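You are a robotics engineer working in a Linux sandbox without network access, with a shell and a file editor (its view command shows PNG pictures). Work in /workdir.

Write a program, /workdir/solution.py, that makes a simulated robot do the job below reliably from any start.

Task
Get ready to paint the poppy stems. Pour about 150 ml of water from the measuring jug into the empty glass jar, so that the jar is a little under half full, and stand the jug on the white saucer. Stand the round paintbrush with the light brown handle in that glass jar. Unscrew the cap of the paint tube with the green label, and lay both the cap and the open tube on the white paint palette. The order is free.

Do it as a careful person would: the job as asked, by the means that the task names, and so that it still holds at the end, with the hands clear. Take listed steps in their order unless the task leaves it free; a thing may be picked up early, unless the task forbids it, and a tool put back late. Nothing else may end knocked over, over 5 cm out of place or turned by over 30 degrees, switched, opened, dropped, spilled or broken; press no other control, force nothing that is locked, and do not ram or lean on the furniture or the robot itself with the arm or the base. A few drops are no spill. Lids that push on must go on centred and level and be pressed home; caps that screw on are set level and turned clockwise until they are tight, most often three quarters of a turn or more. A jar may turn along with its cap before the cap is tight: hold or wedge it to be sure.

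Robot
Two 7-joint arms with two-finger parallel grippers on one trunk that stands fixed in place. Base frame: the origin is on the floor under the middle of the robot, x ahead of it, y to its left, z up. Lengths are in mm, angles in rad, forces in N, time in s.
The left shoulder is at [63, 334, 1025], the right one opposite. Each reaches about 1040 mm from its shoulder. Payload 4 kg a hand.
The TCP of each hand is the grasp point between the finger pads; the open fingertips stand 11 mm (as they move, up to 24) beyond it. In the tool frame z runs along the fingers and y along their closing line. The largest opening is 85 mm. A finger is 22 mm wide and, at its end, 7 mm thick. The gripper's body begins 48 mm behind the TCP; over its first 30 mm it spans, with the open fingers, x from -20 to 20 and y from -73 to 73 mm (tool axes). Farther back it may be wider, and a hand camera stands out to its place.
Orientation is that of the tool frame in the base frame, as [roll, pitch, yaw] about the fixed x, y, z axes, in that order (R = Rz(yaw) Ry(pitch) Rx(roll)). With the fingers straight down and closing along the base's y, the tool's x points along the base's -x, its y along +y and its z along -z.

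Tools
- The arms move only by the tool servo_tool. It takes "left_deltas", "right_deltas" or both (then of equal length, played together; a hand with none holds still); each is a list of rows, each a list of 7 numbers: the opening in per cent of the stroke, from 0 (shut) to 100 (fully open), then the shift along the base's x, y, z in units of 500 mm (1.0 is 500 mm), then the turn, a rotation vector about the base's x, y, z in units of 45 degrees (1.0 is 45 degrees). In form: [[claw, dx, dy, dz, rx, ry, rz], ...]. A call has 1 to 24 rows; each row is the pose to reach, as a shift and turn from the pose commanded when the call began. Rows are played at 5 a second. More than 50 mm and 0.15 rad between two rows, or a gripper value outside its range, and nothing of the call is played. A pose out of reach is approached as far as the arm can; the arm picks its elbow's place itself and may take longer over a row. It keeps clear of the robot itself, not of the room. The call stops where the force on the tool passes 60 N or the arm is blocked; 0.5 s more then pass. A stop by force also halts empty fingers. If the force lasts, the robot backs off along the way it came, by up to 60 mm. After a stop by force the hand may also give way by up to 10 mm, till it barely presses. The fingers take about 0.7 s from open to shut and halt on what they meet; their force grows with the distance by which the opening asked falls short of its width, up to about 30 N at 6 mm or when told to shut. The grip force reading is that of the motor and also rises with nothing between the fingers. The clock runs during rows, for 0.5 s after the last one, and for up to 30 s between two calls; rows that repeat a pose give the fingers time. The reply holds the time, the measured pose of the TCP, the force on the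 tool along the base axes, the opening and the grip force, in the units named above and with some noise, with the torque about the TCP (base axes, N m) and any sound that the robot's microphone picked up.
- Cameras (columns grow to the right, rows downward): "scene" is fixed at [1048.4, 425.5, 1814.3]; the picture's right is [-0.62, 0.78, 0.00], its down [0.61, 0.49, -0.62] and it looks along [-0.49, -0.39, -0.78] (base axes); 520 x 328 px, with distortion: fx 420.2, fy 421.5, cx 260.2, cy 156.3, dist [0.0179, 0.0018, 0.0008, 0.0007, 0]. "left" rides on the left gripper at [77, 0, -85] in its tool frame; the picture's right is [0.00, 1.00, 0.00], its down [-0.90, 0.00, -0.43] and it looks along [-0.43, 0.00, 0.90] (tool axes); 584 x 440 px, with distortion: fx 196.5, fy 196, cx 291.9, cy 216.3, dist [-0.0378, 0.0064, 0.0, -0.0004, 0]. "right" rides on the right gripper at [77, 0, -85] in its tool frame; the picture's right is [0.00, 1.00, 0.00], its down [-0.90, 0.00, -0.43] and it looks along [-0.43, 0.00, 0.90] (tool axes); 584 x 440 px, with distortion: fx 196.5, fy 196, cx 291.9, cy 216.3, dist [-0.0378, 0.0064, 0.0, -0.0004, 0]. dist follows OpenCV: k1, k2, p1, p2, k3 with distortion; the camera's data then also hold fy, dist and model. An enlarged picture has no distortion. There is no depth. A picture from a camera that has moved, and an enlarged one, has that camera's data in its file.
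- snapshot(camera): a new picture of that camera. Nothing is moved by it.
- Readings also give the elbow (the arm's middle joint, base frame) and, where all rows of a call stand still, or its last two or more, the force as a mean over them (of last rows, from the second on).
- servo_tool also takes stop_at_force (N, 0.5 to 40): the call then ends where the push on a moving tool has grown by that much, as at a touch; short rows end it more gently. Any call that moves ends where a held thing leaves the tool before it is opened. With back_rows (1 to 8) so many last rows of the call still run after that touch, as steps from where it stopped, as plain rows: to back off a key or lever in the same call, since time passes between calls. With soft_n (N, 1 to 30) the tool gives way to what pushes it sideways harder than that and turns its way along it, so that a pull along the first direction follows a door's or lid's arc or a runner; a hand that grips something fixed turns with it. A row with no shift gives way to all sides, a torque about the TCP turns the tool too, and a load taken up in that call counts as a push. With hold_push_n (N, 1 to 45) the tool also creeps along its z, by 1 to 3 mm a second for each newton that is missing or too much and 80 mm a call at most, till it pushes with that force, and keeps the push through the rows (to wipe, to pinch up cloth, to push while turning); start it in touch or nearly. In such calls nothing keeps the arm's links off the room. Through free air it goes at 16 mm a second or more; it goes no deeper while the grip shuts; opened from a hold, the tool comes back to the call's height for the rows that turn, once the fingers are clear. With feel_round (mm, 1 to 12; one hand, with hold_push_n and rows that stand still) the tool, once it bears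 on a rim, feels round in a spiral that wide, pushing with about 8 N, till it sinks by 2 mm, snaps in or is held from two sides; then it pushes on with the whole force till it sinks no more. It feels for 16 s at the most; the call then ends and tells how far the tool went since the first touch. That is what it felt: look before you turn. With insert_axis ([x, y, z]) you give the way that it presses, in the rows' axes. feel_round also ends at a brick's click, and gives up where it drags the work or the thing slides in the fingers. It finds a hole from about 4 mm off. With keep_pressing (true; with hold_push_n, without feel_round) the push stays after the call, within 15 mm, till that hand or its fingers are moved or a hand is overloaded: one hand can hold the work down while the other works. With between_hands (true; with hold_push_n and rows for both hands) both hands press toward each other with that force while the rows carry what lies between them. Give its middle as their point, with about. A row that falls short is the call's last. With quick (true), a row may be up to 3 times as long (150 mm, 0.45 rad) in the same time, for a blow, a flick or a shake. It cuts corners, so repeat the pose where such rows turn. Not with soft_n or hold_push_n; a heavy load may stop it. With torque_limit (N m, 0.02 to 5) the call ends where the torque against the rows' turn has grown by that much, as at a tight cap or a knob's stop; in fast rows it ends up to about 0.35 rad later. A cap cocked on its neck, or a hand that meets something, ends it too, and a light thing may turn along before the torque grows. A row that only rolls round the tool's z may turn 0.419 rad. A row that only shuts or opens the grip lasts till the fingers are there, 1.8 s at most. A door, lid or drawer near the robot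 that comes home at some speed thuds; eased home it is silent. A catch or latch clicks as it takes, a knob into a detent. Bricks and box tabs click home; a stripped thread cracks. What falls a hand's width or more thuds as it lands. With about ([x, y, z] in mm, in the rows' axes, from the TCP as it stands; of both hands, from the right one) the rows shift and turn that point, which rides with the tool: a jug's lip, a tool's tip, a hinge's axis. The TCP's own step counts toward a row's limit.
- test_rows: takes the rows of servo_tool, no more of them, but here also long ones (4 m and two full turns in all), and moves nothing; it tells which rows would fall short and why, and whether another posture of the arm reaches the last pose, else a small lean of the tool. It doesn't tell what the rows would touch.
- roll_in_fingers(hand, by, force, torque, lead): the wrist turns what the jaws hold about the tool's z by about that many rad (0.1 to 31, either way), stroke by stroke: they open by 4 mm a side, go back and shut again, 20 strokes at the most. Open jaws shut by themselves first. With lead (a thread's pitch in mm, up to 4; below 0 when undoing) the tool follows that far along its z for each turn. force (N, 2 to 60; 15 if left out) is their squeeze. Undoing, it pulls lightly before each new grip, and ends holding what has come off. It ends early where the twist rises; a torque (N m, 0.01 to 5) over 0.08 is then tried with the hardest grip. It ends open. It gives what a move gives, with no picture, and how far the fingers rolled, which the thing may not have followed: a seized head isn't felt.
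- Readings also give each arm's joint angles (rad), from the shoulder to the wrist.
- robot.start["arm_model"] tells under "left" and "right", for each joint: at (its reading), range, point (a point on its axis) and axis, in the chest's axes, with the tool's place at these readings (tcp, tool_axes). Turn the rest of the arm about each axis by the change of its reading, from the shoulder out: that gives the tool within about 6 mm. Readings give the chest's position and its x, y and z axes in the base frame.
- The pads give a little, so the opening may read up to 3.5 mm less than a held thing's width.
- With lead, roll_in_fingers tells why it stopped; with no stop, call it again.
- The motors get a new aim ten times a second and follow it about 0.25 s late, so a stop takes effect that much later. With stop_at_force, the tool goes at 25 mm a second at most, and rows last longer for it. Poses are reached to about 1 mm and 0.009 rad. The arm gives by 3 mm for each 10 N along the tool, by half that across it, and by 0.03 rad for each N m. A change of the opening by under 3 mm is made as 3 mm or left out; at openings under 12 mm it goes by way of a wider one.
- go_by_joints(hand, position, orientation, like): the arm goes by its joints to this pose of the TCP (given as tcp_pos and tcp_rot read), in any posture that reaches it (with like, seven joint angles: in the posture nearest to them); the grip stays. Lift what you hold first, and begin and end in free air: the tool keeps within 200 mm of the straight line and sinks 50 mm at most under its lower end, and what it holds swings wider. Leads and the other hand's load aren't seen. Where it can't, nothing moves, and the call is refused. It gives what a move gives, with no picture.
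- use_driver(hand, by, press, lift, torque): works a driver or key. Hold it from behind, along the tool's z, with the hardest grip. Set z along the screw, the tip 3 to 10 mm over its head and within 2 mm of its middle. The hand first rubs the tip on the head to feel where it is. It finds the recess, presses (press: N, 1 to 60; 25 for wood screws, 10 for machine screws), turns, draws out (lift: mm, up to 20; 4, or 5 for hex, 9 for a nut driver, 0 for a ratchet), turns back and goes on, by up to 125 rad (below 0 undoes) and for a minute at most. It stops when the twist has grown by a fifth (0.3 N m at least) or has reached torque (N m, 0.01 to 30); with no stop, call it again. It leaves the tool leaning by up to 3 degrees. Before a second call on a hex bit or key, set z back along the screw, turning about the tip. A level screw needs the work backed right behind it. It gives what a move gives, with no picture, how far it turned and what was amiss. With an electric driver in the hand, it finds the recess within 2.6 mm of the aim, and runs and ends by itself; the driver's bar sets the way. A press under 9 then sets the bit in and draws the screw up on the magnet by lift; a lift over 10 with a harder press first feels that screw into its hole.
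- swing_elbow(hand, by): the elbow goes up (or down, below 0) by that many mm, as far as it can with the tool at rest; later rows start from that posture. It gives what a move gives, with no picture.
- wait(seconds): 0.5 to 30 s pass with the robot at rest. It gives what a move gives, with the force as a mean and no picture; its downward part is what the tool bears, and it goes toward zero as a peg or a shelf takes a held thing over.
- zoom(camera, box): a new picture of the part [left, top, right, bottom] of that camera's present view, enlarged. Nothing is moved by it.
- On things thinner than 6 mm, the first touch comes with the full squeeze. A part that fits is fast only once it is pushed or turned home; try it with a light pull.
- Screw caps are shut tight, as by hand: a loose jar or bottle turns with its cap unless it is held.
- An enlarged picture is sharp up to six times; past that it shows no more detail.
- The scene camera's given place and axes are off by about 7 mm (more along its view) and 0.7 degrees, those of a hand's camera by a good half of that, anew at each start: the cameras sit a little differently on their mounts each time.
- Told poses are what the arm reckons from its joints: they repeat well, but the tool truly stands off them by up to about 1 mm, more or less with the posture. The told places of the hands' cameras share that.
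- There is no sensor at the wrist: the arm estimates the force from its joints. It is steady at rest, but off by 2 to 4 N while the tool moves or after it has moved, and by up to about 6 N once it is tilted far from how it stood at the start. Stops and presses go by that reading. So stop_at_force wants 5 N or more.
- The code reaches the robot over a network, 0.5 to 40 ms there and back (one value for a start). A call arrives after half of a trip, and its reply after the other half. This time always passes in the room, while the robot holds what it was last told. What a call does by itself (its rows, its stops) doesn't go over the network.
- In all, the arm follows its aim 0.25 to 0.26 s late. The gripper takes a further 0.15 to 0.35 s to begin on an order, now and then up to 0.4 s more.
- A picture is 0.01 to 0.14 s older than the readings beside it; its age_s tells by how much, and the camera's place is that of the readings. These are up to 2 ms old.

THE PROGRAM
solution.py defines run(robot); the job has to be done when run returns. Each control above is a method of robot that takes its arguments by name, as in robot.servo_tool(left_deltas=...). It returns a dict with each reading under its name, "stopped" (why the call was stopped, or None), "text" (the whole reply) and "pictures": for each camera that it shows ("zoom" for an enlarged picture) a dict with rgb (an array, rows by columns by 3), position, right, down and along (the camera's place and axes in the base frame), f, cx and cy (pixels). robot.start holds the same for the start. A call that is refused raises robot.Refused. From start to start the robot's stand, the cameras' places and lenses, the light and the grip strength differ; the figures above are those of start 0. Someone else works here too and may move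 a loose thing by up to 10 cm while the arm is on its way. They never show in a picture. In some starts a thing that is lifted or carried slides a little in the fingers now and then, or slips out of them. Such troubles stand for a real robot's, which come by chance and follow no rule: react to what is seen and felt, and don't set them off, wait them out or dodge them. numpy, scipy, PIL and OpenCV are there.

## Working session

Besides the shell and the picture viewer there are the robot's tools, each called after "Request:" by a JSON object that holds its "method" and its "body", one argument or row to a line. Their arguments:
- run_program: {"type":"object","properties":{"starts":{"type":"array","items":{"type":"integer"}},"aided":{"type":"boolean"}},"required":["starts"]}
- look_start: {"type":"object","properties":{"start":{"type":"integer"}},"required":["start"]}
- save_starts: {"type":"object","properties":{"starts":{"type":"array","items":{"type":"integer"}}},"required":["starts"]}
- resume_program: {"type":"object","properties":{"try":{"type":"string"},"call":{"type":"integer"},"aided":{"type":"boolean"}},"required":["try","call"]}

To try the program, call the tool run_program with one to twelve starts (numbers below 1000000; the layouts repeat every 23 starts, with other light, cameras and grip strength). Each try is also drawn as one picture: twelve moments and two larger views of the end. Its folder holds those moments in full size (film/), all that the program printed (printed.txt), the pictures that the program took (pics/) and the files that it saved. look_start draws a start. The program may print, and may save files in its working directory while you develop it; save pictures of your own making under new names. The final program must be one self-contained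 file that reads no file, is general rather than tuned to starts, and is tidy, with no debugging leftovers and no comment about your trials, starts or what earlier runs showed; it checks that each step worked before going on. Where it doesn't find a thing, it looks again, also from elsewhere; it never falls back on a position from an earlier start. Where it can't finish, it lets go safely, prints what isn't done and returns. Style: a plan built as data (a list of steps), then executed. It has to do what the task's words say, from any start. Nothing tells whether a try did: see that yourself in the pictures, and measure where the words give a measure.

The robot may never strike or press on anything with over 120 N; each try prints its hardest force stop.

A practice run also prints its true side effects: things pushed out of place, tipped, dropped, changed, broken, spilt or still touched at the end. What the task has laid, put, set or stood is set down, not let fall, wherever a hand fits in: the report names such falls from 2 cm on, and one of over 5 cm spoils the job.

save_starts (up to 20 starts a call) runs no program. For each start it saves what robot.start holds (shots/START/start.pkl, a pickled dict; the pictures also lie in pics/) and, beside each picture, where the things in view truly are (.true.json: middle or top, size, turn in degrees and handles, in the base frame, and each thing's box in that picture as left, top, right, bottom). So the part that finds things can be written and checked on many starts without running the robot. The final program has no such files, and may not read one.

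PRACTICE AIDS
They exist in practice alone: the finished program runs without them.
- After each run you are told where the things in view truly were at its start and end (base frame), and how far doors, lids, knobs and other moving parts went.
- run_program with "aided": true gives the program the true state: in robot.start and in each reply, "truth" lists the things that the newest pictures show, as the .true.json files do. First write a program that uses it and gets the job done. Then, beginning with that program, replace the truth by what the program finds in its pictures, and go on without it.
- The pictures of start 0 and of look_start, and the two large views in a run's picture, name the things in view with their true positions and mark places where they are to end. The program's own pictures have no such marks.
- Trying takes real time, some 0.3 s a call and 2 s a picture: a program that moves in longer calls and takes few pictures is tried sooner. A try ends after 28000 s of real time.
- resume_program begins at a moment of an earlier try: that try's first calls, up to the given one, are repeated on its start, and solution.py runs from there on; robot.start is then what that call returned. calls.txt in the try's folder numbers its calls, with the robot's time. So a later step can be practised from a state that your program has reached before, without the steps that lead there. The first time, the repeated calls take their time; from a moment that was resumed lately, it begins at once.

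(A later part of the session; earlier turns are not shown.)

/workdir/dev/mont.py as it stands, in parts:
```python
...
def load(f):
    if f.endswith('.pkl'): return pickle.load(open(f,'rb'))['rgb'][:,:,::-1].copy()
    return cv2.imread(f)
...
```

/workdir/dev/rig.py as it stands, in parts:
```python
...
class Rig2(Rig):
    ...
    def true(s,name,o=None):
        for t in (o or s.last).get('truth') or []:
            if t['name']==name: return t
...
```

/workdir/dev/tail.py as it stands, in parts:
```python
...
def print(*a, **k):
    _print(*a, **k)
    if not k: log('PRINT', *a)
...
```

View /workdir/v/m.png

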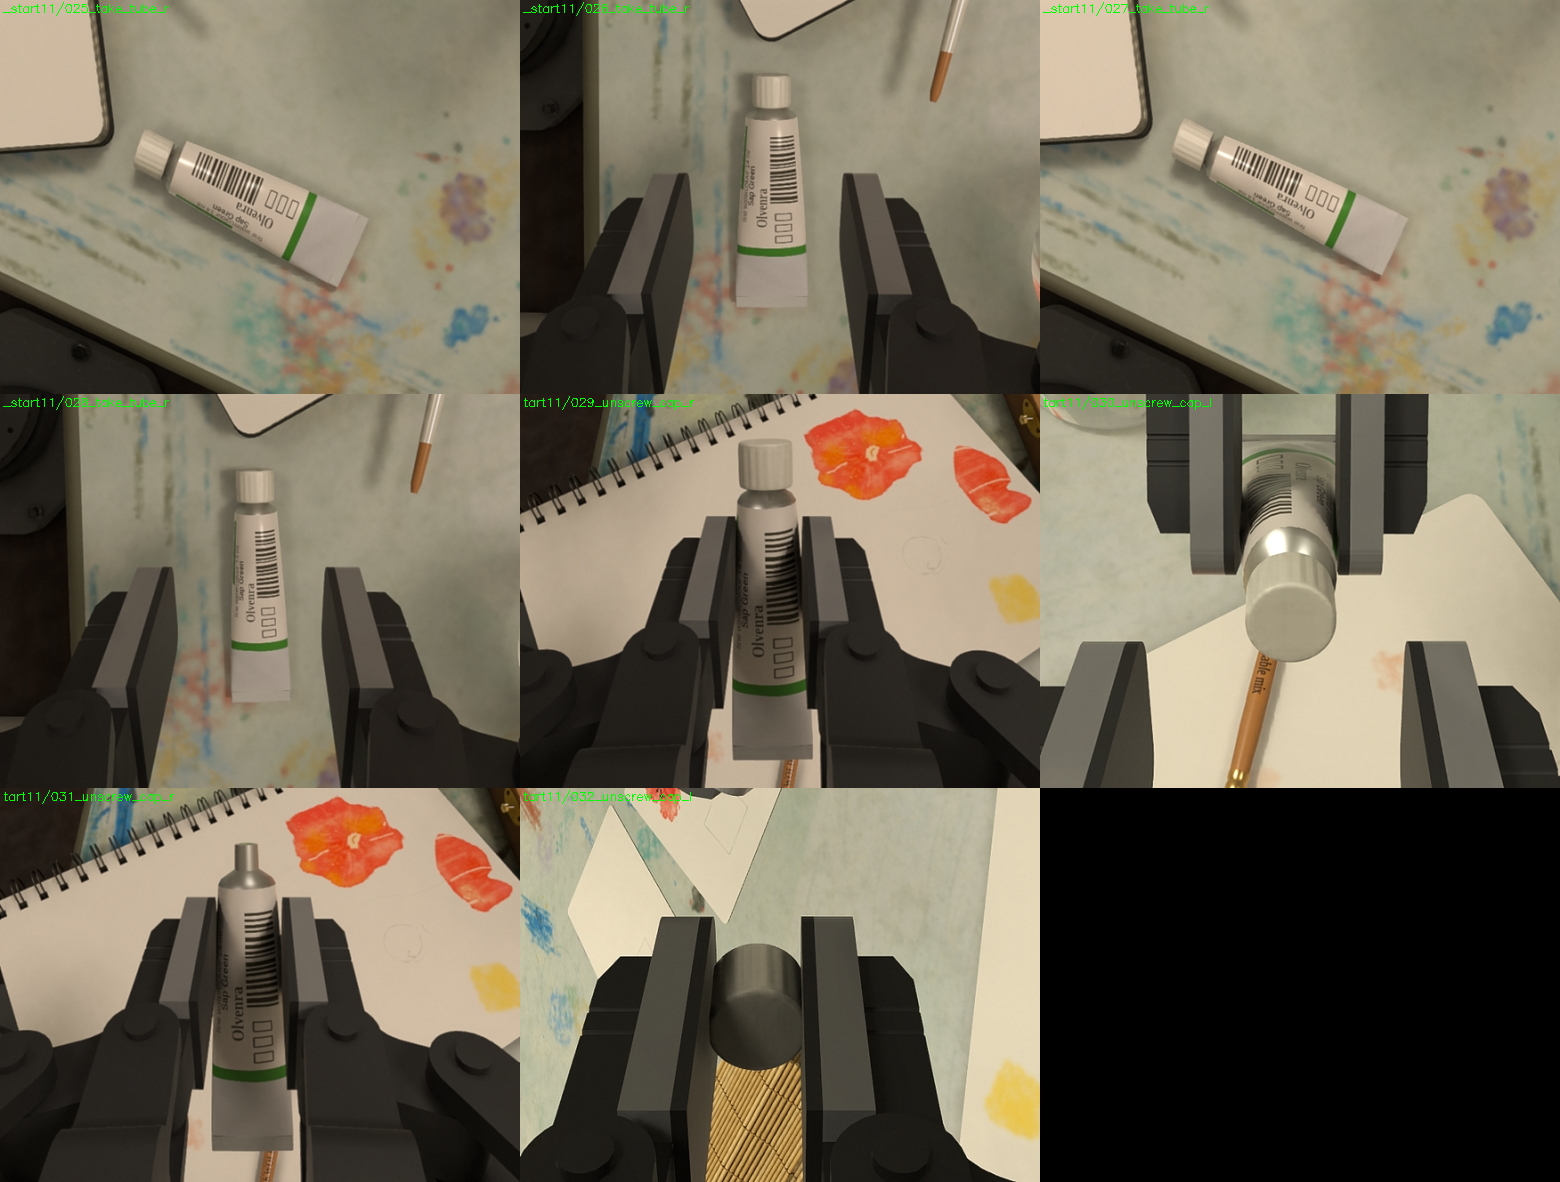

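```bash
cd /workdir; for d in runs/0{04,05,06,08,09,10,11,12,13,14}*; do echo == $d; cat $d/printed.txt $d/log.txt 2>/dev/null | grep -i -E "tube|grip|gap" | head -8 | cut -c1-200; done 2>/dev/null | head -90; grep -n -i -A28 "def.*tube" runs/014_start3/solution.py | head -70
```

```text
== runs/004_start3
[{'name': 'measuring jug', 'centre': [580.0, -295.0, 822.0], 'size': [173.0, 120.0, 145.0], 'yaw': -90.0, 'tilt': 0, 'foot_top_z': [750.0, 895.0], 'handles': [[580.0, -375.0, 830.0]]}, {'name': 'glass
left_finger_gap: 85.3
right_finger_gap: 85.3
dict_keys(['stopped', 'text', 't', 'left_tcp_pos', 'left_tcp_rot', 'left_force', 'left_torque', 'left_finger_gap', 'left_finger_force', 'left_joint angles', 'left_elbow', 'right_tcp_pos', 'right_tcp_r
== runs/005_start3
== runs/006_start3
== runs/008_start1
down 45.5 right [530.2, -422.7, 874.8] F [0.9, 1.5, 1.0] T [-0.24, 0.15, 0.02] gap 47.4 0.1 q [-0.24, 0.58, -0.07, 1.65, 0.04, 0.92, 1.73] el [282.9, -389.9, 1376.2] None
shut 47.2 right [530.1, -422.9, 874.9] F [0.6, 1.3, 2.2] T [-0.23, 0.14, 0.08] gap 21.8 26.1 q [-0.24, 0.58, -0.06, 1.65, 0.04, 0.91, 1.73] el [282.9, -389.9, 1376.2] None
lift 49.0 right [530.3, -423.6, 896.0] F [1.6, 0.3, -1.3] T [-0.14, 0.53, -0.02] gap 21.8 26.0 q [-0.24, 0.56, -0.07, 1.62, 0.04, 0.97, 1.73] el [272.8, -387.9, 1383.0] None
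wait 59.6 right [530.2, -423.5, 896.0] F [1.5, -0.5, -0.5] T [-0.16, 0.49, -0.05] gap 21.8 26.1 q [-0.24, 0.55, -0.07, 1.62, 0.04, 0.97, 1.73] el [272.8, -387.9, 1383.0] None
set 61.4 right [530.2, -423.3, 875.1] F [2.4, -0.2, -0.4] T [0.02, 0.59, 0.07] gap 21.8 26.4 q [-0.25, 0.58, -0.07, 1.65, 0.04, 0.91, 1.74] el [282.8, -393.0, 1376.0] None
== runs/009_start1
A down 16.0 right [529.9, -424.6, 857.6] F [0.4, 0.2, 1.2] T [0.1, 0.16, 0.1] gap 47.4 0.1 q [-0.17, 0.6, 0.05, 1.67, -0.04, 0.87, 1.81] el [294.9, -376.0, 1370.9] None
shut 17.8 right [529.9, -424.9, 858.0] F [0.3, 0.8, 0.3] T [0.07, 0.37, 0.12] gap 21.8 25.7 q [-0.17, 0.61, 0.05, 1.67, -0.04, 0.87, 1.81] el [294.9, -376.0, 1370.9] None
lift 19.5 right [530.5, -424.7, 881.7] F [1.8, 0.7, -3.5] T [-0.07, 0.27, 0.05] gap 21.8 25.9 q [-0.17, 0.57, 0.05, 1.64, -0.03, 0.93, 1.8] el [283.2, -373.0, 1378.9] None
B down 34.0 right [530.4, -423.2, 849.6] F [1.1, -1.0, 0.6] T [0.16, 0.2, 0.0] gap 46.2 0.0 q [-0.35, 0.69, 0.06, 1.6, -0.39, 1.02, 2.18] el [310.0, -425.8, 1349.0] None
shut 35.7 right [530.1, -423.3, 849.9] F [0.0, -0.9, 1.6] T [0.1, 0.06, 0.11] gap 21.8 25.9 q [-0.35, 0.69, 0.06, 1.6, -0.39, 1.01, 2.19] el [309.1, -426.1, 1350.0] None
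lift 37.6 right [530.8, -424.0, 874.9] F [1.3, -1.5, -1.3] T [0.1, 0.24, 0.24] gap 21.8 25.7 q [-0.35, 0.65, 0.06, 1.57, -0.38, 1.07, 2.16] el [298.0, -423.1, 1358.9] None
C down 65.3 right [529.7, -409.8, 876.5] F [0.7, -0.1, -0.1] T [0.03, 0.15, 0.21] gap 63.6 0.1 q [0.21, 0.62, 0.59, 1.67, -0.4, 0.97, -2.65] el [304.1, -285.0, 1365.0] None
shut 67.0 right [529.8, -408.8, 877.1] F [1.7, 1.1, 2.5] T [0.04, 0.05, 0.18] gap 48.8 25.9 q [0.21, 0.62, 0.6, 1.67, -0.4, 0.98, -2.65] el [303.0, -284.0, 1365.1] None
== runs/010_start1
shut 21.1 right [529.6, -408.2, 876.8] F [2.3, 0.6, 1.5] T [0.17, 0.36, 0.0] gap 48.8 26.2 q [-0.12, 0.57, 0.07, 1.66, -0.05, 0.91, 0.21] el [285.0, -363.9, 1379.0] None
 31.1 right [609.6, -326.1, 979.4] F [-0.8, 4.0, -4.9] T [-0.2, 0.18, 0.1] gap 48.5 25.9 q [0.65, 0.77, 0.39, 1.34, 0.61, 1.3, -0.4] el [298.0, -158.0, 1326.0] None
 42.3 right [610.1, -319.3, 984.6] F [-0.6, 4.2, -4.8] T [-0.04, 0.22, 0.07] gap 48.5 25.8 q [0.69, 0.8, 0.42, 1.33, 0.65, 1.33, -0.44] el [298.2, -140.9, 1316.1] None
 47.2 right [607.0, -311.7, 988.7] F [-0.5, 3.3, -4.3] T [-0.14, 0.18, 0.14] gap 48.5 25.4 q [0.73, 0.83, 0.44, 1.31, 0.67, 1.37, -0.46] el [297.1, -125.9, 1305.9] None
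 51.8 right [607.0, -304.9, 992.6] F [-0.2, 3.2, -3.1] T [0.05, 0.33, -0.1] gap 48.5 25.2 q [0.76, 0.86, 0.45, 1.3, 0.7, 1.4, -0.48] el [295.9, -114.2, 1297.9] None
 56.4 right [606.4, -299.8, 996.6] F [-1.8, 3.8, -4.1] T [0.07, 0.03, 0.12] gap 48.5 25.2 q [0.78, 0.89, 0.47, 1.29, 0.72, 1.43, -0.5] el [295.9, -103.2, 1289.0] None
 61.0 right [604.3, -292.1, 1000.2] F [-1.2, 3.9, -2.3] T [0.21, 0.09, 0.15] gap 48.5 25.3 q [0.81, 0.92, 0.48, 1.28, 0.74, 1.46, -0.52] el [295.1, -91.2, 1279.0] None
 65.6 right [603.8, -285.4, 1005.0] F [-1.2, 4.6, -2.0] T [-0.05, 0.15, 0.1] gap 48.5 24.6 q [0.83, 0.94, 0.49, 1.26, 0.76, 1.49, -0.53] el [295.0, -81.1, 1270.1] None
== runs/011_start3
IN shut 31.6 measuring jug [-1.0, -62.0, 54.0] -90.0 0 z 823.0 gap 49.0 22.0
IN lift 33.3 measuring jug [-1.0, -61.0, 56.0] -90.0 1 z 849.0 gap 48.3 21.8
IN at 36.1 measuring jug [-2.0, -45.0, 88.0] -84.0 2 z 824.0 gap 5.1 20.4
IN 50 42.6 measuring jug [-2.0, -45.0, 89.0] -87.0 48 z 886.0 gap 5.1 21.0
IN 63 52.5 measuring jug [-2.0, -60.0, 77.0] -87.0 48 z 907.0 gap 6.1 21.5
IN back 60.2 measuring jug [-2.0, -43.0, 92.0] -85.0 1 z 823.0 gap 4.8 20.2
IN over 66.6 measuring jug [-36.0, -51.0, 78.0] 175.0 29 z 835.0 gap 4.4 19.6
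IN down 68.8 measuring jug [-60.0, -36.0, 74.0] -176.0 43 z 836.0 gap 4.1 19.2
== runs/012_start1
down 117.9 right [460.8, -184.4, 776.6] F [1.3, -0.9, -0.8] T [0.34, 0.11, 0.12] gap 38.1 0.0 q [0.07, 0.68, -0.12, 1.98, -0.41, 0.48, -1.35] el [323.9, -316.0, 1352.1] None
down 142.7 right [461.3, -202.7, 776.5] F [1.5, 0.5, 1.5] T [-0.04, 0.31, 0.25] gap 38.1 0.0 q [0.03, 0.68, -0.12, 1.99, -0.41, 0.49, -1.31] el [323.1, -327.9, 1352.9] None
down 165.7 right [461.5, -228.0, 776.2] F [1.9, 0.2, 0.0] T [-0.1, 0.33, 0.2] gap 38.9 0.0 q [-0.02, 0.67, -0.11, 2.0, -0.4, 0.49, -1.25] el [321.0, -341.9, 1353.9] None
== runs/013_start1
oncap 133.9 left [520.3, 48.5, 964.0] F [1.7, -0.3, 0.4] T [-0.04, 0.19, -0.27] gap 29.2 0.0 q [-0.09, 0.62, -0.25, 1.74, -0.99, 0.97, 2.12] el [301.0, 356.0, 1369.0] None
rolled 177.6 left [519.6, 55.2, 969.7] F [0.7, 0.9, -2.9] T [-0.47, 0.03, -0.16] gap 12.6 26.2 q [0.24, 0.59, 0.25, 1.74, -1.17, 1.2, -2.66] el [288.9, 280.9, 1375.0] it has come off its thread and is
== runs/014_start3
IN shut 96.1 g jug [-0.0, -62.0, 50.0] -89.0 0 z 823.0 gap 49.0 21.6
 98.3 left [479.8, 330.1, 1100.3] F [-0.7, 0.4, -0.1] T [-0.04, -0.08, -0.11] gap 85.3 0.1 q [0.11, 0.25, 0.15, 1.39, -0.04, 1.5, -2.06] el [165.9, 324.0, 1432.0] stopped in row 5 (right hand): the he
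 98.3 right [580.5, -359.0, 906.3] F [-0.6, 0.3, 0.9] T [-0.63, -0.35, 0.01] gap 36.0 22.6 q [-0.03, 0.62, 0.03, 1.46, 0.0, 1.06, 0.05] el [303.1, -343.0, 1368.1] stopped in row 5 (right hand): the he
IN shut 114.8 g jug [-1.0, -62.0, 50.0] -86.0 0 z 823.0 gap 49.0 21.9
IN lift 116.4 g jug [-1.0, -61.0, 52.0] -86.0 1 z 849.0 gap 49.0 21.3
IN at 118.6 g jug [-1.0, -61.0, 52.0] -80.0 1 z 849.0 gap 49.0 21.2
IN 50 124.9 g jug [-1.0, -61.0, 53.0] -80.0 51 z 898.0 gap 49.0 21.5
IN 65 135.6 g jug [-1.0, -60.0, 52.0] -81.0 67 z 919.0 gap 49.0 21.5
== runs/014_start4
  File "solution.py", line 296, in tube
IN shut 97.1 g jug [-1.0, -61.0, 49.0] -90.0 0 z 823.0 gap 49.1 25.3
IN lift 98.7 g jug [-1.0, -62.0, 50.0] -90.0 1 z 852.0 gap 48.8 25.2
IN at 100.8 g jug [-1.0, -61.0, 51.0] -80.0 1 z 851.0 gap 48.8 25.0
IN 50 107.1 g jug [-1.0, -61.0, 51.0] -79.0 51 z 898.0 gap 48.8 25.0
IN 65 117.9 g jug [-1.0, -62.0, 51.0] -80.0 66 z 918.0 gap 48.8 25.2
IN back 125.8 g jug [-1.0, -61.0, 50.0] -80.0 1 z 851.0 gap 48.8 25.0
IN over 132.8 g jug [1.0, -61.0, 51.0] -180.0 1 z 861.0 gap 48.8 25.0
== runs/014_start5
  File "solution.py", line 296, in tube
IN shut 95.8 g jug [-0.0, -62.0, 49.0] -90.0 0 z 823.0 gap 49.2 26.9
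IN lift 97.4 g jug [0.0, -61.0, 52.0] -90.0 1 z 850.0 gap 48.8 26.1
IN at 99.6 g jug [0.0, -61.0, 52.0] -80.0 1 z 851.0 gap 48.8 26.1
IN 50 105.8 g jug [0.0, -61.0, 51.0] -81.0 51 z 897.0 gap 48.8 25.9
IN 65 116.7 g jug [-0.0, -61.0, 52.0] -80.0 66 z 918.0 gap 48.8 26.1
IN back 124.5 g jug [0.0, -61.0, 52.0] -80.0 1 z 850.0 gap 48.8 26.1
IN over 131.6 g jug [0.0, -61.0, 52.0] 180.0 1 z 860.0 gap 48.8 26.1
== runs/014_start6
IN shut 96.0 g jug [-0.0, -62.0, 49.0] -90.0 0 z 823.0 gap 48.7 42.4
IN lift 97.5 g jug [-0.0, -62.0, 50.0] -90.0 0 z 852.0 gap 48.7 42.4
IN at 99.7 g jug [-0.0, -62.0, 49.0] -81.0 0 z 852.0 gap 48.7 42.1
IN 50 106.1 g jug [-1.0, -62.0, 50.0] -80.0 50 z 899.0 gap 48.7 42.1
IN 65 116.9 g jug [-0.0, -62.0, 50.0] -81.0 65 z 918.0 gap 48.7 42.1
IN back 124.8 g jug [-1.0, -62.0, 50.0] -80.0 0 z 852.0 gap 48.7 42.0
IN over 131.0 g jug [-1.0, -62.0, 50.0] 180.0 0 z 862.0 gap 48.7 41.9
IN down 134.3 g jug [-0.0, -62.0, 50.0] 179.0 0 z 834.0 gap 48.7 41.7
== runs/014_start7
  File "solution.py", line 296, in tube
IN shut 95.8 g jug [0.0, -62.0, 50.0] -90.0 0 z 823.0 gap 48.8 27.6
IN lift 97.4 g jug [0.0, -62.0, 50.0] -91.0 0 z 851.0 gap 48.8 27.4
IN at 99.6 g jug [0.0, -62.0, 51.0] -80.0 1 z 851.0 gap 48.8 27.6
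IN 50 106.1 g jug [1.0, -62.0, 50.0] -80.0 50 z 898.0 gap 48.8 27.2
IN 65 116.9 g jug [1.0, -62.0, 50.0] -80.0 66 z 919.0 gap 48.8 27.4
267:    def tube():
268-        n='sap green paint tube'; pos=None; see()
269-        top('right','tubetop',C(n),260,90)
270-        for it in range(3):
271-            d=hv(known[n]['yaw']+90); R=tool(az(d)+180,15,az(d)); G=C(n)*[1,1,0]+15*d+758*Z
272-            if pos is not None and np.linalg.norm(G-pos)<3: break
273-            pos=G; g.jump('right',G+130*Z,R); g.move('right',G-R[:,2]*60,R,grip=36); see('right')
274-        g.shot('right','tubepre',(195,150,389,296))
275-        busy.update({n,'tube cap'})
276-        g.move('right',G-R[:,2]*18,R,step=8,stop_at_force=6); g.state('right','tubedown')
277-        g.move('right',grip=17/.85,hold=5); inhand('shut',n); p,R=g.pose('right')
278-        ax=R.T@unit(d+0.05*Z); cap=R.T@(C(n)+39*d+2*Z-p)
279-        g.move('right',p+40*Z,R,step=10); inhand('lift',n); g.shot('right','tubeheld',(195,180,389,326))
280-        g.move('right',p+160*Z,R,step=25); inhand('lift2',n)
281-        R=tool(-90,50,90); M=np.array([520,0,950.]); g.jump('right',M,R); see('right'); inhand('shown',n); g.shot('right','tubeshown',(195,180,389,326))
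282-        p,R=g.pose('right'); a=R@ax; K=p+R@cap; log('cap',K,C('tube cap'))
283-        RL=frame(-a,[0,-1,1]); g.jump('left',K+a*90,RL); g.move('left',K+a*50,RL,grip=35); upd(g.shot('left','capview',(195,150,389,296)))
284-        K=C('tube cap')
285-        g.move('left',K+a*19,RL,step=6,stop_at_force=8); g.state('left','oncap'); g.shot('left','oncap',(195,200,389,346))
286-        o=g.call('roll_in_fingers',hand='left',by=-14,force=12,lead=-1.5); log(o['text'].replace('\n',' | ')[-150:]); g.grip['left']=0
287-        g.shot('left','rolled',(195,200,389,346)); inhand('rolled',n); inhand('rolled','tube cap','left')
288-        p,RL=g.pose('left'); g.move('left',p+a*50,RL,step=6); g.shot('left','off',(195,150,389,296)); inhand('off','tube cap','left');  inhand('off',n)
289-        g.move('left',p+a*120,RL)
290-        B=C('paint palette')*[1,1,0]+760*Z; T=B+[45,0,0]
291-        g.jump('left',T+120*Z,tool(90)); see('left'); inhand('over','tube cap','left'); T=C('paint palette')*[1,1,0]+760*Z+[45,0,0]
292-        g.move('left',T+45*Z,tool(90)); g.move('left',T+20*Z,tool(90),step=5,stop_at_force=6); inhand('down','tube cap','left')
293-        g.move('left',g.pose('left')[0]+1.5*Z,tool(90)); g.move('left',grip=30,hold=4); g.move('left',T+100*Z,tool(90)); g.shot('left','capleft',BOX)
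294-        g.jump('left',[450,450,1100],tool(90))
295-        R=tool(-125,15,55); T=C('paint palette')*[1,1,0]+760*Z+[-20,-45,0]
```

```bash
cd /workdir; for d in runs/0{12,13,14}*; do echo == $d; cat $d/printed.txt $d/log.txt 2>/dev/null | grep -E "^IN .* tube " | head -14 | cut -c1-110; done 2>/dev/null | head -70; python3 - <<'E'
import json
for t in json.load(open('/workdir/shots/3/pics/000_right.true.json')) if 0 else []: pass
import glob,pickle
p=pickle.load(open(glob.glob('/workdir/runs/018_start11/025*')[0],'rb'))
for f in ('025','027'):
    p=pickle.load(open(glob.glob(f'/workdir/runs/018_start11/{f}*')[0],'rb'))
    print([t for t in p['truth'] if 'tube' in t['name']])
E
```

```text
== runs/012_start1
== runs/013_start1
== runs/014_start3
IN shut 176.3  tube [15.0, 1.0, 16.0] 1.0 87 z 757.0 gap 20.1 4.8
IN lift 177.9  tube [14.0, 1.0, 16.0] 1.0 87 z 796.0 gap 20.1 5.0
IN lift2 179.6  tube [15.0, 1.0, 16.0] 1.0 87 z 917.0 gap 20.1 4.4
IN shown 182.6  tube [16.0, 1.0, 17.0] 0.0 53 z 927.0 gap 20.1 4.5
IN rolled 243.4  tube [17.0, 1.0, 16.0] 0.0 53 z 928.0 gap 20.1 4.0
IN off 245.9  tube [17.0, 1.0, 16.0] 0.0 53 z 928.0 gap 19.7 3.9
IN over 268.2  tube [18.0, 0.0, 16.0] -36.0 88 z 860.0 gap 19.7 3.7
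IN down 271.0  tube [18.0, -0.0, 16.0] -36.0 87 z 769.0 gap 19.7 4.1
== runs/014_start4
IN shut 159.2  tube [14.0, 1.0, 17.0] 1.0 87 z 757.0 gap 19.9 7.0
IN lift 160.7  tube [15.0, 1.0, 17.0] 1.0 87 z 795.0 gap 19.9 6.6
IN lift2 162.5  tube [15.0, 0.0, 17.0] 1.0 87 z 917.0 gap 19.9 6.9
IN shown 165.4  tube [15.0, 1.0, 16.0] 0.0 52 z 928.0 gap 19.9 6.4
IN rolled 225.7  tube [16.0, 0.0, 16.0] 0.0 52 z 929.0 gap 19.9 6.1
IN off 228.2  tube [16.0, 0.0, 16.0] 0.0 52 z 929.0 gap 19.9 6.7
== runs/014_start5
IN shut 158.7  tube [15.0, 0.0, 16.0] 1.0 87 z 757.0 gap 20.0 9.2
IN lift 160.2  tube [14.0, 0.0, 16.0] 1.0 87 z 796.0 gap 20.0 9.1
IN lift2 161.9  tube [15.0, -0.0, 16.0] 1.0 87 z 917.0 gap 20.0 8.6
IN shown 164.9  tube [15.0, 1.0, 16.0] 0.0 52 z 928.0 gap 20.0 8.5
IN rolled 224.2  tube [14.0, 0.0, 16.0] 0.0 52 z 929.0 gap 20.0 9.0
IN off 226.7  tube [14.0, 0.0, 16.0] 0.0 52 z 929.0 gap 20.0 8.4
== runs/014_start6
IN shut 157.6  tube [14.0, 0.0, 16.0] 1.0 87 z 757.0 gap 19.9 10.2
IN lift 159.2  tube [15.0, -0.0, 17.0] 1.0 87 z 796.0 gap 19.9 10.6
IN lift2 160.9  tube [15.0, -0.0, 17.0] 1.0 87 z 917.0 gap 19.9 10.6
IN shown 163.9  tube [14.0, -0.0, 16.0] 0.0 52 z 928.0 gap 19.9 10.2
IN rolled 224.4  tube [15.0, -0.0, 16.0] 0.0 52 z 930.0 gap 19.9 10.8
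IN off 227.0  tube [15.0, -0.0, 16.0] 0.0 52 z 930.0 gap 19.9 10.4
IN over 249.2  tube [17.0, -0.0, 16.0] -35.0 87 z 860.0 gap 19.7 9.7
IN down 252.1  tube [16.0, 0.0, 17.0] -35.0 87 z 770.0 gap 19.7 9.8
== runs/014_start7
IN shut 157.4  tube [15.0, -1.0, 16.0] 2.0 87 z 757.0 gap 20.1 4.2
IN lift 158.9  tube [15.0, -1.0, 16.0] 2.0 87 z 796.0 gap 20.1 5.2
IN lift2 160.7  tube [15.0, -1.0, 15.0] 2.0 87 z 917.0 gap 20.1 4.5
IN shown 163.6  tube [15.0, -1.0, 16.0] 1.0 52 z 928.0 gap 20.1 4.9
IN rolled 224.2  tube [15.0, 0.0, 16.0] 0.0 52 z 929.0 gap 20.1 4.4
IN off 226.8  tube [15.0, 0.0, 16.0] 0.0 52 z 929.0 gap 20.1 4.6
== runs/014_start8
IN shut 156.2  tube [14.0, -1.0, 16.0] 2.0 87 z 757.0 gap 19.9 7.0
IN lift 157.7  tube [14.0, 0.0, 16.0] 2.0 87 z 797.0 gap 19.9 7.1
IN lift2 159.4  tube [14.0, -1.0, 16.0] 2.0 87 z 917.0 gap 19.9 7.0
IN shown 162.4  tube [15.0, 0.0, 16.0] 1.0 52 z 928.0 gap 19.9 7.0
IN rolled 222.8  tube [15.0, -0.0, 16.0] 0.0 52 z 930.0 gap 19.9 7.2
IN off 225.4  tube [15.0, -0.0, 16.0] 0.0 52 z 930.0 gap 19.9 7.0
[{'name': 'sap green paint tube', 'centre': [461.0, -143.0, 757.0], 'size': [25.0, 17.0, 77.0], 'yaw': 1.0, 'tilt': 87, 'foot_top_z': [746.0, 767.0]}, {'name': 'tube cap', 'centre': [460.0, -104.0, 759.0], 'size': [12.0, 13.0, 10.0], 'yaw': 1.0, 'tilt': 87, 'foot_top_z': [752.0, 766.0]}]
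[{'name': 'sap green paint tube', 'centre': [462.0, -142.0, 757.0], 'size': [25.0, 17.0, 77.0], 'yaw': 1.0, 'tilt': 87, 'foot_top_z': [746.0, 767.0]}, {'name': 'tube cap', 'centre': [461.0, -104.0, 759.0], 'size': [12.0, 13.0, 10.0], 'yaw': 1.0, 'tilt': 87, 'foot_top_z': [752.0, 766.0]}]
```

```bash
cd /workdir; grep -n "grip" runs/014_start3/solution.py | head -12; grep -h "tubedown" runs/014_start*/{log,printed}.txt | cut -c1-110; for d in runs/012* runs/013*; do grep -n "grip=" $d/solution.py | cut -c1-200| head -20; grep -h -E "gap (1[0-9]|2[0-9])" $d/*.txt | cut -c1-120 | head -24; done
```

```text
12:        s.r=robot; s.last=robot.start; s.grip={}; s.n=0
14:            s.grip[h]=100 if s.last[h+'_finger_gap']>83 else 0
21:    def move(s,h,p=None,R=None,grip=None,step=40,turn=0.12,hold=1,**k):
24:        if grip is not None: s.grip[h]=grip
30:            rows=[[s.grip[h],*(d*i/n/500),*(w*i/n/(np.pi/4))] for i in range(1,m+1)]
188:    def path(s,h,poses,grip=None,hold=1,**k):
189:        if grip is not None: s.grip[h]=grip
193:            rows=[[float(x) for x in(s.grip[h],*((p-p0)/500),*(Rot.from_matrix(R@R0.T).as_rotvec()/(np.pi/4)))] for p,R in poses[i:i+24]]
245:            pos=H; g.jump('right',H+110*Z,R); g.move('right',H+60*Z,R,grip=75); see('right')
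248:        g.move('right',H,R,grip=0,hold=5); inhand('shut',n); g.shot('right','jugshut',(0,0,584,440))
265:        g.move('right',grip=75,hold=5); g.move('right',P+[0,0,100],hR)
273:            pos=G; g.jump('right',G+130*Z,R); g.move('right',G-R[:,2]*60,R,grip=36); see('right')
tubedown 174.2 right [511.0, -133.1, 775.7] F [0.1, 0.5, 1.5] T [-0.29, -0.11, 0.07] gap 30.3 0.0 q [0.21, 0.7
tubedown 157.3 right [460.9, -182.6, 776.1] F [-0.1, -2.2, 3.6] T [-0.08, -0.04, 0.06] gap 30.4 0.2 q [0.08, 0
tubedown 156.6 right [460.7, -132.7, 775.5] F [-0.1, 0.3, 1.3] T [-0.04, -0.02, 0.14] gap 30.4 0.2 q [0.19, 0.
tubedown 155.5 right [510.5, -133.3, 775.8] F [-1.1, 1.2, 3.0] T [-0.35, -0.17, 0.01] gap 30.5 0.1 q [0.2, 0.7
tubedown 155.2 right [461.1, -182.1, 775.3] F [2.0, 0.2, 1.2] T [0.04, 0.28, 0.22] gap 30.4 0.0 q [0.08, 0.68,
tubedown 154.0 right [460.9, -132.8, 775.7] F [0.1, 0.3, 1.2] T [-0.23, 0.02, 0.05] gap 31.3 0.0 q [0.18, 0.7,
12:        s.r=robot; s.last=robot.start; s.grip={}; s.n=0
21:    def move(s,h,p=None,R=None,grip=None,step=40,turn=0.12,hold=1,**k):
188:    def path(s,h,poses,grip=None,hold=1,**k):
208:        g.move('right',G-R[:,2]*50,R,grip=45)
217:        g.move('right',grip=45,hold=3)
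12:        s.r=robot; s.last=robot.start; s.grip={}; s.n=0
21:    def move(s,h,p=None,R=None,grip=None,step=40,turn=0.12,hold=1,**k):
188:    def path(s,h,poses,grip=None,hold=1,**k):
211:    g.move('right',G-R[:,2]*50,R,grip=32); g.snap('right','a')
213:    g.move('right',grip=W/.85,hold=5); st('shut'); p,R=g.pose('right'); ax=R.T@unit(d+0.05*Z)
218:    RL=frame(-a,[0,-1,1]); g.jump('left',K+a*90,RL); g.move('left',K+a*50,RL,grip=35); o=g.shot('left','capview',(195,150,389,296))
225:        g.move('right',grip=w/.85,hold=5); g.call('wait',seconds=4); st(w); g.shot('left',f'w{w}',(195,150,389,296))
oncap 133.9 left [520.3, 48.5, 964.0] F [1.7, -0.3, 0.4] T [-0.04, 0.19, -0.27] gap 29.2 0.0 q [-0.09, 0.62, -0.25, 1.74
rolled 177.6 left [519.6, 55.2, 969.7] F [0.7, 0.9, -2.9] T [-0.47, 0.03, -0.16] gap 12.6 26.2 q [0.24, 0.59, 0.25, 1.74
```

```bash
cd /workdir; sed -n 186,235p runs/013_start1/solution.py | cut -c1-220; cat runs/013_start1/printed.txt | cut -c1-140 | head -50; sed -n 200,222p runs/012_start1/solution.py | cut -c1-200; cat runs/012_start1/printed.txt | cut -c1-120 | head -60
```

```text
        for t in (o or s.last).get('truth') or []:
            if t['name']==name: return t
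    def path(s,h,poses,grip=None,hold=1,**k):
        if grip is not None: s.grip[h]=grip
        poses=list(poses)+[poses[-1]]*hold
        p0,R0=s.pose(h)
        for i in range(0,len(poses),24):
            rows=[[float(x) for x in(s.grip[h],*((p-p0)/500),*(Rot.from_matrix(R@R0.T).as_rotvec()/(np.pi/4)))] for p,R in poses[i:i+24]]
            o=s.call('servo_tool',**{h+'_deltas':rows},**k); p0,R0=poses[i:i+24][-1]
            if o['stopped']: log('STOPPED',o['stopped']); break
        return o
    def state(s,h,tag=''):
        o=s.last; log(tag,o['t'],h,s.pose(h)[0],'F',o[h+'_force'],'T',o[h+'_torque'],'gap',o[h+'_finger_gap'],o[h+'_finger_force'],'q',s.q(h),'el',o[h+'_elbow'],o['stopped'])
Z=np.array([0,0,1.])
def hv(deg): a=np.radians(deg); return np.array([np.cos(a),np.sin(a),0])
def az(v): return np.degrees(np.arctan2(v[1],v[0]))
S,W=15,17
def run(robot):
    g=Rig2(robot); g.scene={}; n='sap green paint tube'
    def st(tag):
        t=g.true(n); p,R=g.pose('right'); o=g.last
        log(tag,o['t'],o['right_finger_gap'],o['right_finger_force'],t and (np.round(R.T@(t['centre']-p)),t['yaw'],t['tilt']),o['stopped'])
    d=hv(91); R=tool(az(d)+180,15,az(d)); C=np.array([461,-193,758.])
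    G=C+S*d
    g.jump('right',G+130*Z,R)
    g.move('right',G-R[:,2]*50,R,grip=32); g.snap('right','a')
    g.move('right',G-R[:,2]*18.5,R,step=8,stop_at_force=6); st('down')
    g.move('right',grip=W/.85,hold=5); st('shut'); p,R=g.pose('right'); ax=R.T@unit(d+0.05*Z)
    g.move('right',p+40*Z,R,step=10); st('lift')
    g.move('right',p+160*Z,R,step=25); st('lift2')
    R=tool(-90,50,90); M=np.array([520,0,950.]); g.jump('right',M,R); st('shown'); g.shot('right','shown',(195,200,389,346))
    p,R=g.pose('right'); a=R@ax; K=p+R[:,2]*18.5+a*(39-S)
    RL=frame(-a,[0,-1,1]); g.jump('left',K+a*90,RL); g.move('left',K+a*50,RL,grip=35); o=g.shot('left','capview',(195,150,389,296))
    K2=np.array(g.true('tube cap',o)['centre']); log(K,K2); K=K2
    g.move('left',K+a*19,RL,step=6,stop_at_force=8); g.state('left','oncap'); g.shot('left','oncap',(195,200,389,346))
    o=g.call('roll_in_fingers',hand='left',by=-14,force=12,lead=-1.5); log(o['text'].replace('\n',' | ')[-100:]); g.grip['left']=0
    g.state('left','rolled'); g.shot('left','rolled',(195,200,389,346)); st('rolled')
    p,RL=g.pose('left'); g.move('left',p+a*50,RL,step=6); g.shot('left','off',(195,150,389,296)); st('off')
    for w in (14,11,8):
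        g.move('right',grip=w/.85,hold=5); g.call('wait',seconds=4); st(w); g.shot('left',f'w{w}',(195,150,389,296))
def hv(deg): a=np.radians(deg); return np.array([np.cos(a),np.sin(a),0])
def az(v): return np.degrees(np.arctan2(v[1],v[0]))
def run(robot):
    g=Rig2(robot); g.scene={}
    d=hv(91); R=tool(az(d)+180,15,az(d)); C=np.array([461,-193,758.])
    for s in (13,-5,-30):
        G=C+s*d
        if s==13: g.jump('right',G+130*Z,R)
        g.move('right',G-R[:,2]*50,R,grip=45)
        g.move('right',G-R[:,2]*19,R,step=8,stop_at_force=6); g.state('right','down')
        g.shot('right',f'open{s}',(195,200,389,346))
        for w in {13:(21,20,19.5,19,18.5,18,17.5),-5:(23,22,21,20,19.5,19),-30:(26,25,24.5,24,23.5,23)}[s]:
            def grip(w,n):
                return g.call('servo_tool',right_deltas=[[w/.85,0,0,0,0,0,0]]*n)
            grip(w+6,2); o=grip(w,4); t=g.true('sap green paint tube')
            log(s,w,o['right_finger_gap'],o['right_finger_force'],t and (t['centre'],t['yaw'],t['tilt']))
        g.shot('right',f'shut{s}',(195,200,389,346))
        g.move('right',grip=45,hold=3)
```

```bash
cd /workdir; ls runs/012_start1 runs/013_start1 | head -40; for d in runs/012_start1 runs/013_start1; do cat $d/log.txt | cut -c1-110 | head -30; done
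```

```text
runs/012_start1:
calls.txt
film
film.png
log.txt
open-30.pkl
open-5.pkl
open13.pkl
pics
printed.txt
shut-30.pkl
shut-5.pkl
shut13.pkl
solution.py

runs/013_start1:
a.pkl
calls.txt
capview.pkl
film
film.png
log.txt
off.pkl
oncap.pkl
pics
printed.txt
rolled.pkl
shown.pkl
solution.py
w11.pkl
w14.pkl
w8.pkl
jump right 114.6 None [0.11, 0.45, -0.08, 1.89, -0.32, 0.79, -1.51] [0.14, 0.44, -0.04, 1.89, -0.34, 0.79, -1.
down 117.9 right [460.8, -184.4, 776.6] F [1.3, -0.9, -0.8] T [0.34, 0.11, 0.12] gap 38.1 0.0 q [0.07, 0.68, -
13 21 21.1 0.0 ([462.0, -193.0, 757.0], 2.0, 87)
13 20 20.4 0.7 ([462.0, -193.0, 757.0], 2.0, 87)
13 19.5 20.4 1.9 ([462.0, -193.0, 757.0], 2.0, 87)
13 19 20.4 2.0 ([462.0, -192.0, 757.0], 2.0, 87)
13 18.5 20.4 4.2 ([462.0, -192.0, 757.0], 2.0, 87)
13 18 20.4 4.7 ([462.0, -192.0, 757.0], 2.0, 87)
13 17.5 20.4 5.0 ([462.0, -192.0, 757.0], 2.0, 87)
down 142.7 right [461.3, -202.7, 776.5] F [1.5, 0.5, 1.5] T [-0.04, 0.31, 0.25] gap 38.1 0.0 q [0.03, 0.68, -0
-5 23 22.9 0.1 ([461.0, -192.0, 757.0], 1.0, 87)
-5 22 22.6 1.5 ([461.0, -192.0, 757.0], 1.0, 87)
-5 21 22.6 1.6 ([461.0, -192.0, 757.0], 1.0, 87)
-5 20 22.6 4.1 ([461.0, -192.0, 757.0], 1.0, 87)
-5 19.5 22.6 5.1 ([461.0, -192.0, 757.0], 1.0, 87)
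-5 19 22.6 7.6 ([461.0, -192.0, 757.0], 1.0, 87)
down 165.7 right [461.5, -228.0, 776.2] F [1.9, 0.2, 0.0] T [-0.1, 0.33, 0.2] gap 38.9 0.0 q [-0.02, 0.67, -0.
-30 26 25.5 0.1 ([461.0, -192.0, 757.0], 1.0, 87)
-30 25 25.2 1.2 ([461.0, -192.0, 757.0], 1.0, 87)
-30 24.5 25.2 0.2 ([461.0, -192.0, 757.0], 1.0, 87)
-30 24 24.8 1.9 ([461.0, -192.0, 757.0], 1.0, 87)
-30 23.5 24.8 2.5 ([461.0, -192.0, 757.0], 1.0, 87)
-30 23 24.8 4.2 ([461.0, -192.0, 757.0], 1.0, 87)
jump right 114.6 None [0.11, 0.45, -0.08, 1.89, -0.32, 0.79, -1.52] [0.14, 0.45, -0.05, 1.89, -0.34, 0.79, -1.
down 118.0 27.4 0.1 (array([15., -0., 16.]), 1.0, 87) None
shut 120.1 20.0 5.4 (array([15., -0., 16.]), 1.0, 87) None
lift 121.7 20.0 5.7 (array([14.,  0., 16.]), 1.0, 87) None
lift2 123.4 20.0 5.4 (array([14.,  0., 17.]), 1.0, 87) None
jump right 126.3 None [0.07, 0.63, -0.19, 1.72, -1.03, 0.89, -1.07] [0.07, 0.63, -0.2, 1.72, -1.02, 0.89, -1.0
shown 126.3 20.0 5.6 (array([15.,  0., 16.]), 0.0, 52) None
jump left 130.4 None [-0.16, 0.54, -0.17, 1.69, -0.93, 1.15, 2.08] [-0.17, 0.54, -0.2, 1.69, -0.91, 1.14, 2.07
[520.14, 33.15, 952.37] [520.0, 33.0, 952.0]
oncap 133.9 left [520.3, 48.5, 964.0] F [1.7, -0.3, 0.4] T [-0.04, 0.19, -0.27] gap 29.2 0.0 q [-0.09, 0.62, -
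 1.0]] | fingers rolled: -11.17 | strokes: 4 | stopped: it has come off its thread and is still held
rolled 177.6 left [519.6, 55.2, 969.7] F [0.7, 0.9, -2.9] T [-0.47, 0.03, -0.16] gap 12.6 26.2 q [0.24, 0.59, 
rolled 177.6 20.0 5.8 (array([14., -1., 16.]), 0.0, 52) it has come off its thread and is still held
off 180.1 20.0 5.4 (array([14., -1., 16.]), 0.0, 52) None
14 186.6 19.2 12.6 (array([15., -1., 17.]), 0.0, 52) None
11 192.9 17.8 13.4 (array([15.,  0., 17.]), 0.0, 52) None
8 199.4 15.2 14.1 (array([15.,  0., 16.]), 0.0, 52) None
```

```bash
cd /workdir; cat > solution.py <<'E'
def run(robot):
    def st(tag,o): print(tag,o['t'],o['right_tcp_pos'],o['right_force'],'gap',o['right_finger_gap'],o['right_finger_force'],o['stopped'],o['text'][-120:].replace('\n','|') if tag=='x' else '')
    st('start',robot.start)
    for k in range(5):
        o=robot.servo_tool(right_deltas=[[18/.85,0,0,0,0,0,0]]); st(k,o)
    st('x',o)
E
```

```text
(no output)
```

Request:
{"method": "resume_program", "body": {
  "try": "018_start11",
  "call": 84,
  "aided": true
}}

```text
start 11: the program ran to its end; ended at 223 s after 5 calls; force stops 0; side effects: tube green broken; picture: runs/019_start11/film.png
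truly, at the start (base frame, mm): measuring jug middle [530.0, -295.0, 822.0], turned -90.0 degrees; glass jar middle [590.0, -160.0, 802.0], turned -90.0 degrees; saucer middle [730.0, -410.0, 760.0], turned -90.0 degrees; round paintbrush middle [528.0, -26.0, 769.0], turned 168.0 degrees; sap green paint tube middle [461.0, -143.0, 757.0], turned 1.0 degrees; paint palette middle [467.0, 366.0, 765.0], turned -84.0 degrees; poppy page middle [539.0, 69.0, 765.0], turned to -0.0 degrees (shut 0.0, open 160.0); sketchbook middle [533.0, 80.0, 761.0], turned -61.0 degrees; tube cap middle [460.0, -104.0, 759.0], turned 1.0 degrees
truly, at the end (base frame, mm): measuring jug middle [719.0, -398.0, 834.0], turned 135.0 degrees; glass jar middle [590.0, -160.0, 802.0], turned -90.0 degrees; saucer middle [730.0, -410.0, 760.0], turned -90.0 degrees; round paintbrush middle [528.0, -26.0, 769.0], turned 168.0 degrees; sap green paint tube middle [462.0, -142.0, 757.0], turned 1.0 degrees; paint palette middle [467.0, 366.0, 765.0], turned -84.0 degrees; tube cap middle [461.0, -104.0, 759.0], turned 1.0 degrees; poppy page middle [539.0, 69.0, 765.0], turned to -0.0 degrees (shut 0.0, open 160.0); sketchbook middle [533.0, 80.0, 761.0], turned -61.0 degrees; poppy study card middle [700.0, -230.0, 750.0], turned -86.0 degrees; palette lid middle [466.0, 362.0, 754.0], turned -84.0 degrees; deep yellow paint tube middle [757.0, 77.0, 755.0], turned -75.0 degrees; orange paint tube middle [737.0, 105.0, 754.0], turned -82.0 degrees; lemon yellow paint tube middle [752.0, 94.0, 757.0], turned -80.0 degrees; blank watercolour card middle [830.0, -240.0, 750.0], turned -93.0 degrees; tube cap middle [754.0, 133.0, 760.0], turned 97.0 degrees
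truly, parts that move: poppy page turns from 0 (shut) to 160 (open) degrees: -0 at the start, -0 to -0 on the way, -0 at the end; wooden paint box lid turns from 0 (shut) to 112 (open) degrees: 112 at the start, 112 to 112 on the way, 112 at the end; bamboo slats turns from 62 (shut) to 0 (open) degrees: 62.3 at the start, 62.3 to 62.3 on the way, 62.3 at the end; bamboo slats turns from 115 (shut) to 0 (open) degrees: 115.5 at the start, 115.5 to 115.5 on the way, 115.5 at the end; bamboo slats turns from 30 (shut) to 0 (open) degrees: 2.3 at the start, 2.3 to 2.3 on the way, 2.3 at the end; bamboo slats turns from 30 (shut) to 0 (open) degrees: -0 at the start, -0 to -0 on the way, -0 at the end; bamboo slats turns from 30 (shut) to 0 (open) degrees: 0 at the start, 0 to 0 on the way, 0 at the end
start 218.2 [461.1, -134.7, 775.0] [-0.1, -0.9, 4.2] gap 32.6 0.7 None 
0 220.1 [461.2, -134.0, 776.0] [-0.6, -1.6, 6.7] gap 16.3 12.4 None 
1 221.3 [461.0, -134.2, 775.9] [0.2, -1.4, 2.4] gap 17.8 0.2 stopped in row 1 (right hand): the held thing left the tool; the commanded pose is now the measured one 
2 222.0 [461.1, -134.2, 776.0] [0.2, -1.7, 1.7] gap 17.8 0.3 None 
3 222.7 [461.1, -134.1, 776.0] [0.4, -1.5, 1.7] gap 17.8 0.2 None 
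4 223.4 [461.1, -134.1, 776.0] [0.3, -1.5, 1.4] gap 17.8 0.0 None 
x 223.4 [461.1, -134.1, 776.0] [0.3, -1.5, 1.4] gap 17.8 0.0 None z of: [5.585, -2.793]|chest position: [0.0, 0.1, 1024.9]|chest axes: [[1.0, 0.0, 0.0], [0.0, 1.0, 0.0], [0.0, 0.0, 1.0]]
```

```bash
cd /workdir; cat > solution.py <<'E'
def run(robot):
    def st(tag,o): print(tag,o['t'],o['right_tcp_pos'],o['right_force'],'gap',o['right_finger_gap'],o['right_finger_force'],o['stopped'])
    st('start',robot.start)
    st('up',robot.servo_tool(right_deltas=[[32/.85,0,0,3/500,0,0,0]]*2))
    for w in (21,20,19,18.5,18,17.5,17,16.5,16,15):
        robot.servo_tool(right_deltas=[[26/.85,0,0,0,0,0,0]]*2)
        o=robot.servo_tool(right_deltas=[[w/.85,0,0,0,0,0,0]]); st(w,o)
        o=robot.servo_tool(right_deltas=[[w/.85,0,0,0,0,0,0]]*3); st(w,o)
E
```

```text
(no output)
```

Request:
{"method": "resume_program", "body": {
  "try": "018_start11",
  "call": 84
}}

```text
start 11: the program ran to its end; ended at 254 s after 31 calls; force stops 0; side effects: tube green broken; tube green is still touched; picture: runs/020_start11/film.png
truly, at the start (base frame, mm): measuring jug middle [530.0, -295.0, 822.0], turned -90.0 degrees; glass jar middle [590.0, -160.0, 802.0], turned -90.0 degrees; saucer middle [730.0, -410.0, 760.0], turned -90.0 degrees; round paintbrush middle [528.0, -26.0, 769.0], turned 168.0 degrees; sap green paint tube middle [461.0, -143.0, 757.0], turned 1.0 degrees; paint palette middle [467.0, 366.0, 765.0], turned -84.0 degrees; poppy page middle [539.0, 69.0, 765.0], turned to -0.0 degrees (shut 0.0, open 160.0); sketchbook middle [533.0, 80.0, 761.0], turned -61.0 degrees; tube cap middle [460.0, -104.0, 759.0], turned 1.0 degrees
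truly, at the end (base frame, mm): measuring jug middle [719.0, -398.0, 834.0], turned 135.0 degrees; glass jar middle [590.0, -160.0, 802.0], turned -90.0 degrees; saucer middle [730.0, -410.0, 760.0], turned -90.0 degrees; round paintbrush middle [528.0, -26.0, 769.0], turned 168.0 degrees; sap green paint tube middle [462.0, -142.0, 757.0], turned 2.0 degrees; paint palette middle [467.0, 366.0, 765.0], turned -84.0 degrees; tube cap middle [460.0, -104.0, 759.0], turned 2.0 degrees; poppy page middle [539.0, 69.0, 765.0], turned to -0.0 degrees (shut 0.0, open 160.0); sketchbook middle [533.0, 80.0, 761.0], turned -61.0 degrees; poppy study card middle [700.0, -230.0, 750.0], turned -86.0 degrees; palette lid middle [466.0, 362.0, 754.0], turned -84.0 degrees; deep yellow paint tube middle [757.0, 77.0, 755.0], turned -75.0 degrees; orange paint tube middle [737.0, 105.0, 754.0], turned -82.0 degrees; lemon yellow paint tube middle [752.0, 94.0, 757.0], turned -80.0 degrees; blank watercolour card middle [830.0, -240.0, 750.0], turned -93.0 degrees; tube cap middle [754.0, 133.0, 760.0], turned 97.0 degrees
truly, parts that move: poppy page turns from 0 (shut) to 160 (open) degrees: -0 at the start, -0 to -0 on the way, -0 at the end
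start 218.2 [461.1, -134.7, 775.0] [-0.1, -0.9, 4.2] gap 32.6 0.7 None
up 219.1 [461.0, -134.3, 777.1] [-0.1, -0.7, 0.8] gap 32.6 0.0 None
21 221.3 [460.9, -134.3, 777.1] [0.0, -0.6, 0.8] gap 21.1 0.0 None
21 222.4 [461.0, -134.3, 777.1] [-0.2, -0.6, 0.8] gap 21.1 0.1 None
20 224.6 [461.0, -134.3, 777.1] [-0.2, -0.5, 0.7] gap 20.4 0.1 None
20 225.8 [461.0, -134.3, 777.1] [-0.2, -0.6, 0.9] gap 20.4 0.1 None
19 228.2 [461.0, -134.3, 777.2] [0.0, -0.6, 1.0] gap 20.0 1.8 None
19 229.3 [461.0, -134.3, 777.2] [0.0, -0.6, 1.0] gap 20.0 2.0 None
18.5 231.7 [460.9, -134.3, 777.2] [-0.2, -0.7, 0.9] gap 20.0 3.5 None
18.5 232.8 [460.9, -134.3, 777.2] [-0.2, -0.7, 0.8] gap 20.0 3.6 None
18 236.1 [460.9, -134.3, 777.3] [0.0, -0.8, 0.8] gap 17.8 0.0 None
18 236.6 [460.9, -134.3, 777.3] [-0.3, -0.7, 0.9] gap 27.4 1.3 stopped in row 1 (right hand): the held thing left the tool; the commanded pose is now the measured one
17.5 239.1 [460.8, -134.3, 777.3] [-0.2, -0.7, 0.8] gap 17.0 0.1 None
17.5 240.2 [460.8, -134.3, 777.3] [-0.2, -0.7, 0.8] gap 17.0 0.0 None
17 242.2 [460.8, -134.3, 777.3] [-0.2, -0.5, 0.6] gap 17.0 0.0 None
17 243.3 [460.8, -134.3, 777.3] [-0.1, -0.7, 1.0] gap 17.0 0.1 None
16.5 245.7 [460.8, -134.3, 777.3] [-0.1, -0.6, 0.8] gap 15.9 0.1 None
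16.5 246.8 [460.8, -134.3, 777.3] [-0.2, -0.8, 0.8] gap 15.9 0.1 None
16 249.1 [460.8, -134.3, 777.3] [-0.1, -0.7, 0.6] gap 15.9 0.0 None
16 250.2 [460.8, -134.3, 777.3] [0.0, -0.6, 0.8] gap 15.9 0.1 None
15 252.6 [460.8, -134.3, 777.3] [-0.2, -0.6, 0.7] gap 15.5 1.7 None
15 253.7 [460.8, -134.3, 777.3] [-0.1, -0.7, 0.7] gap 15.5 1.4 None
```

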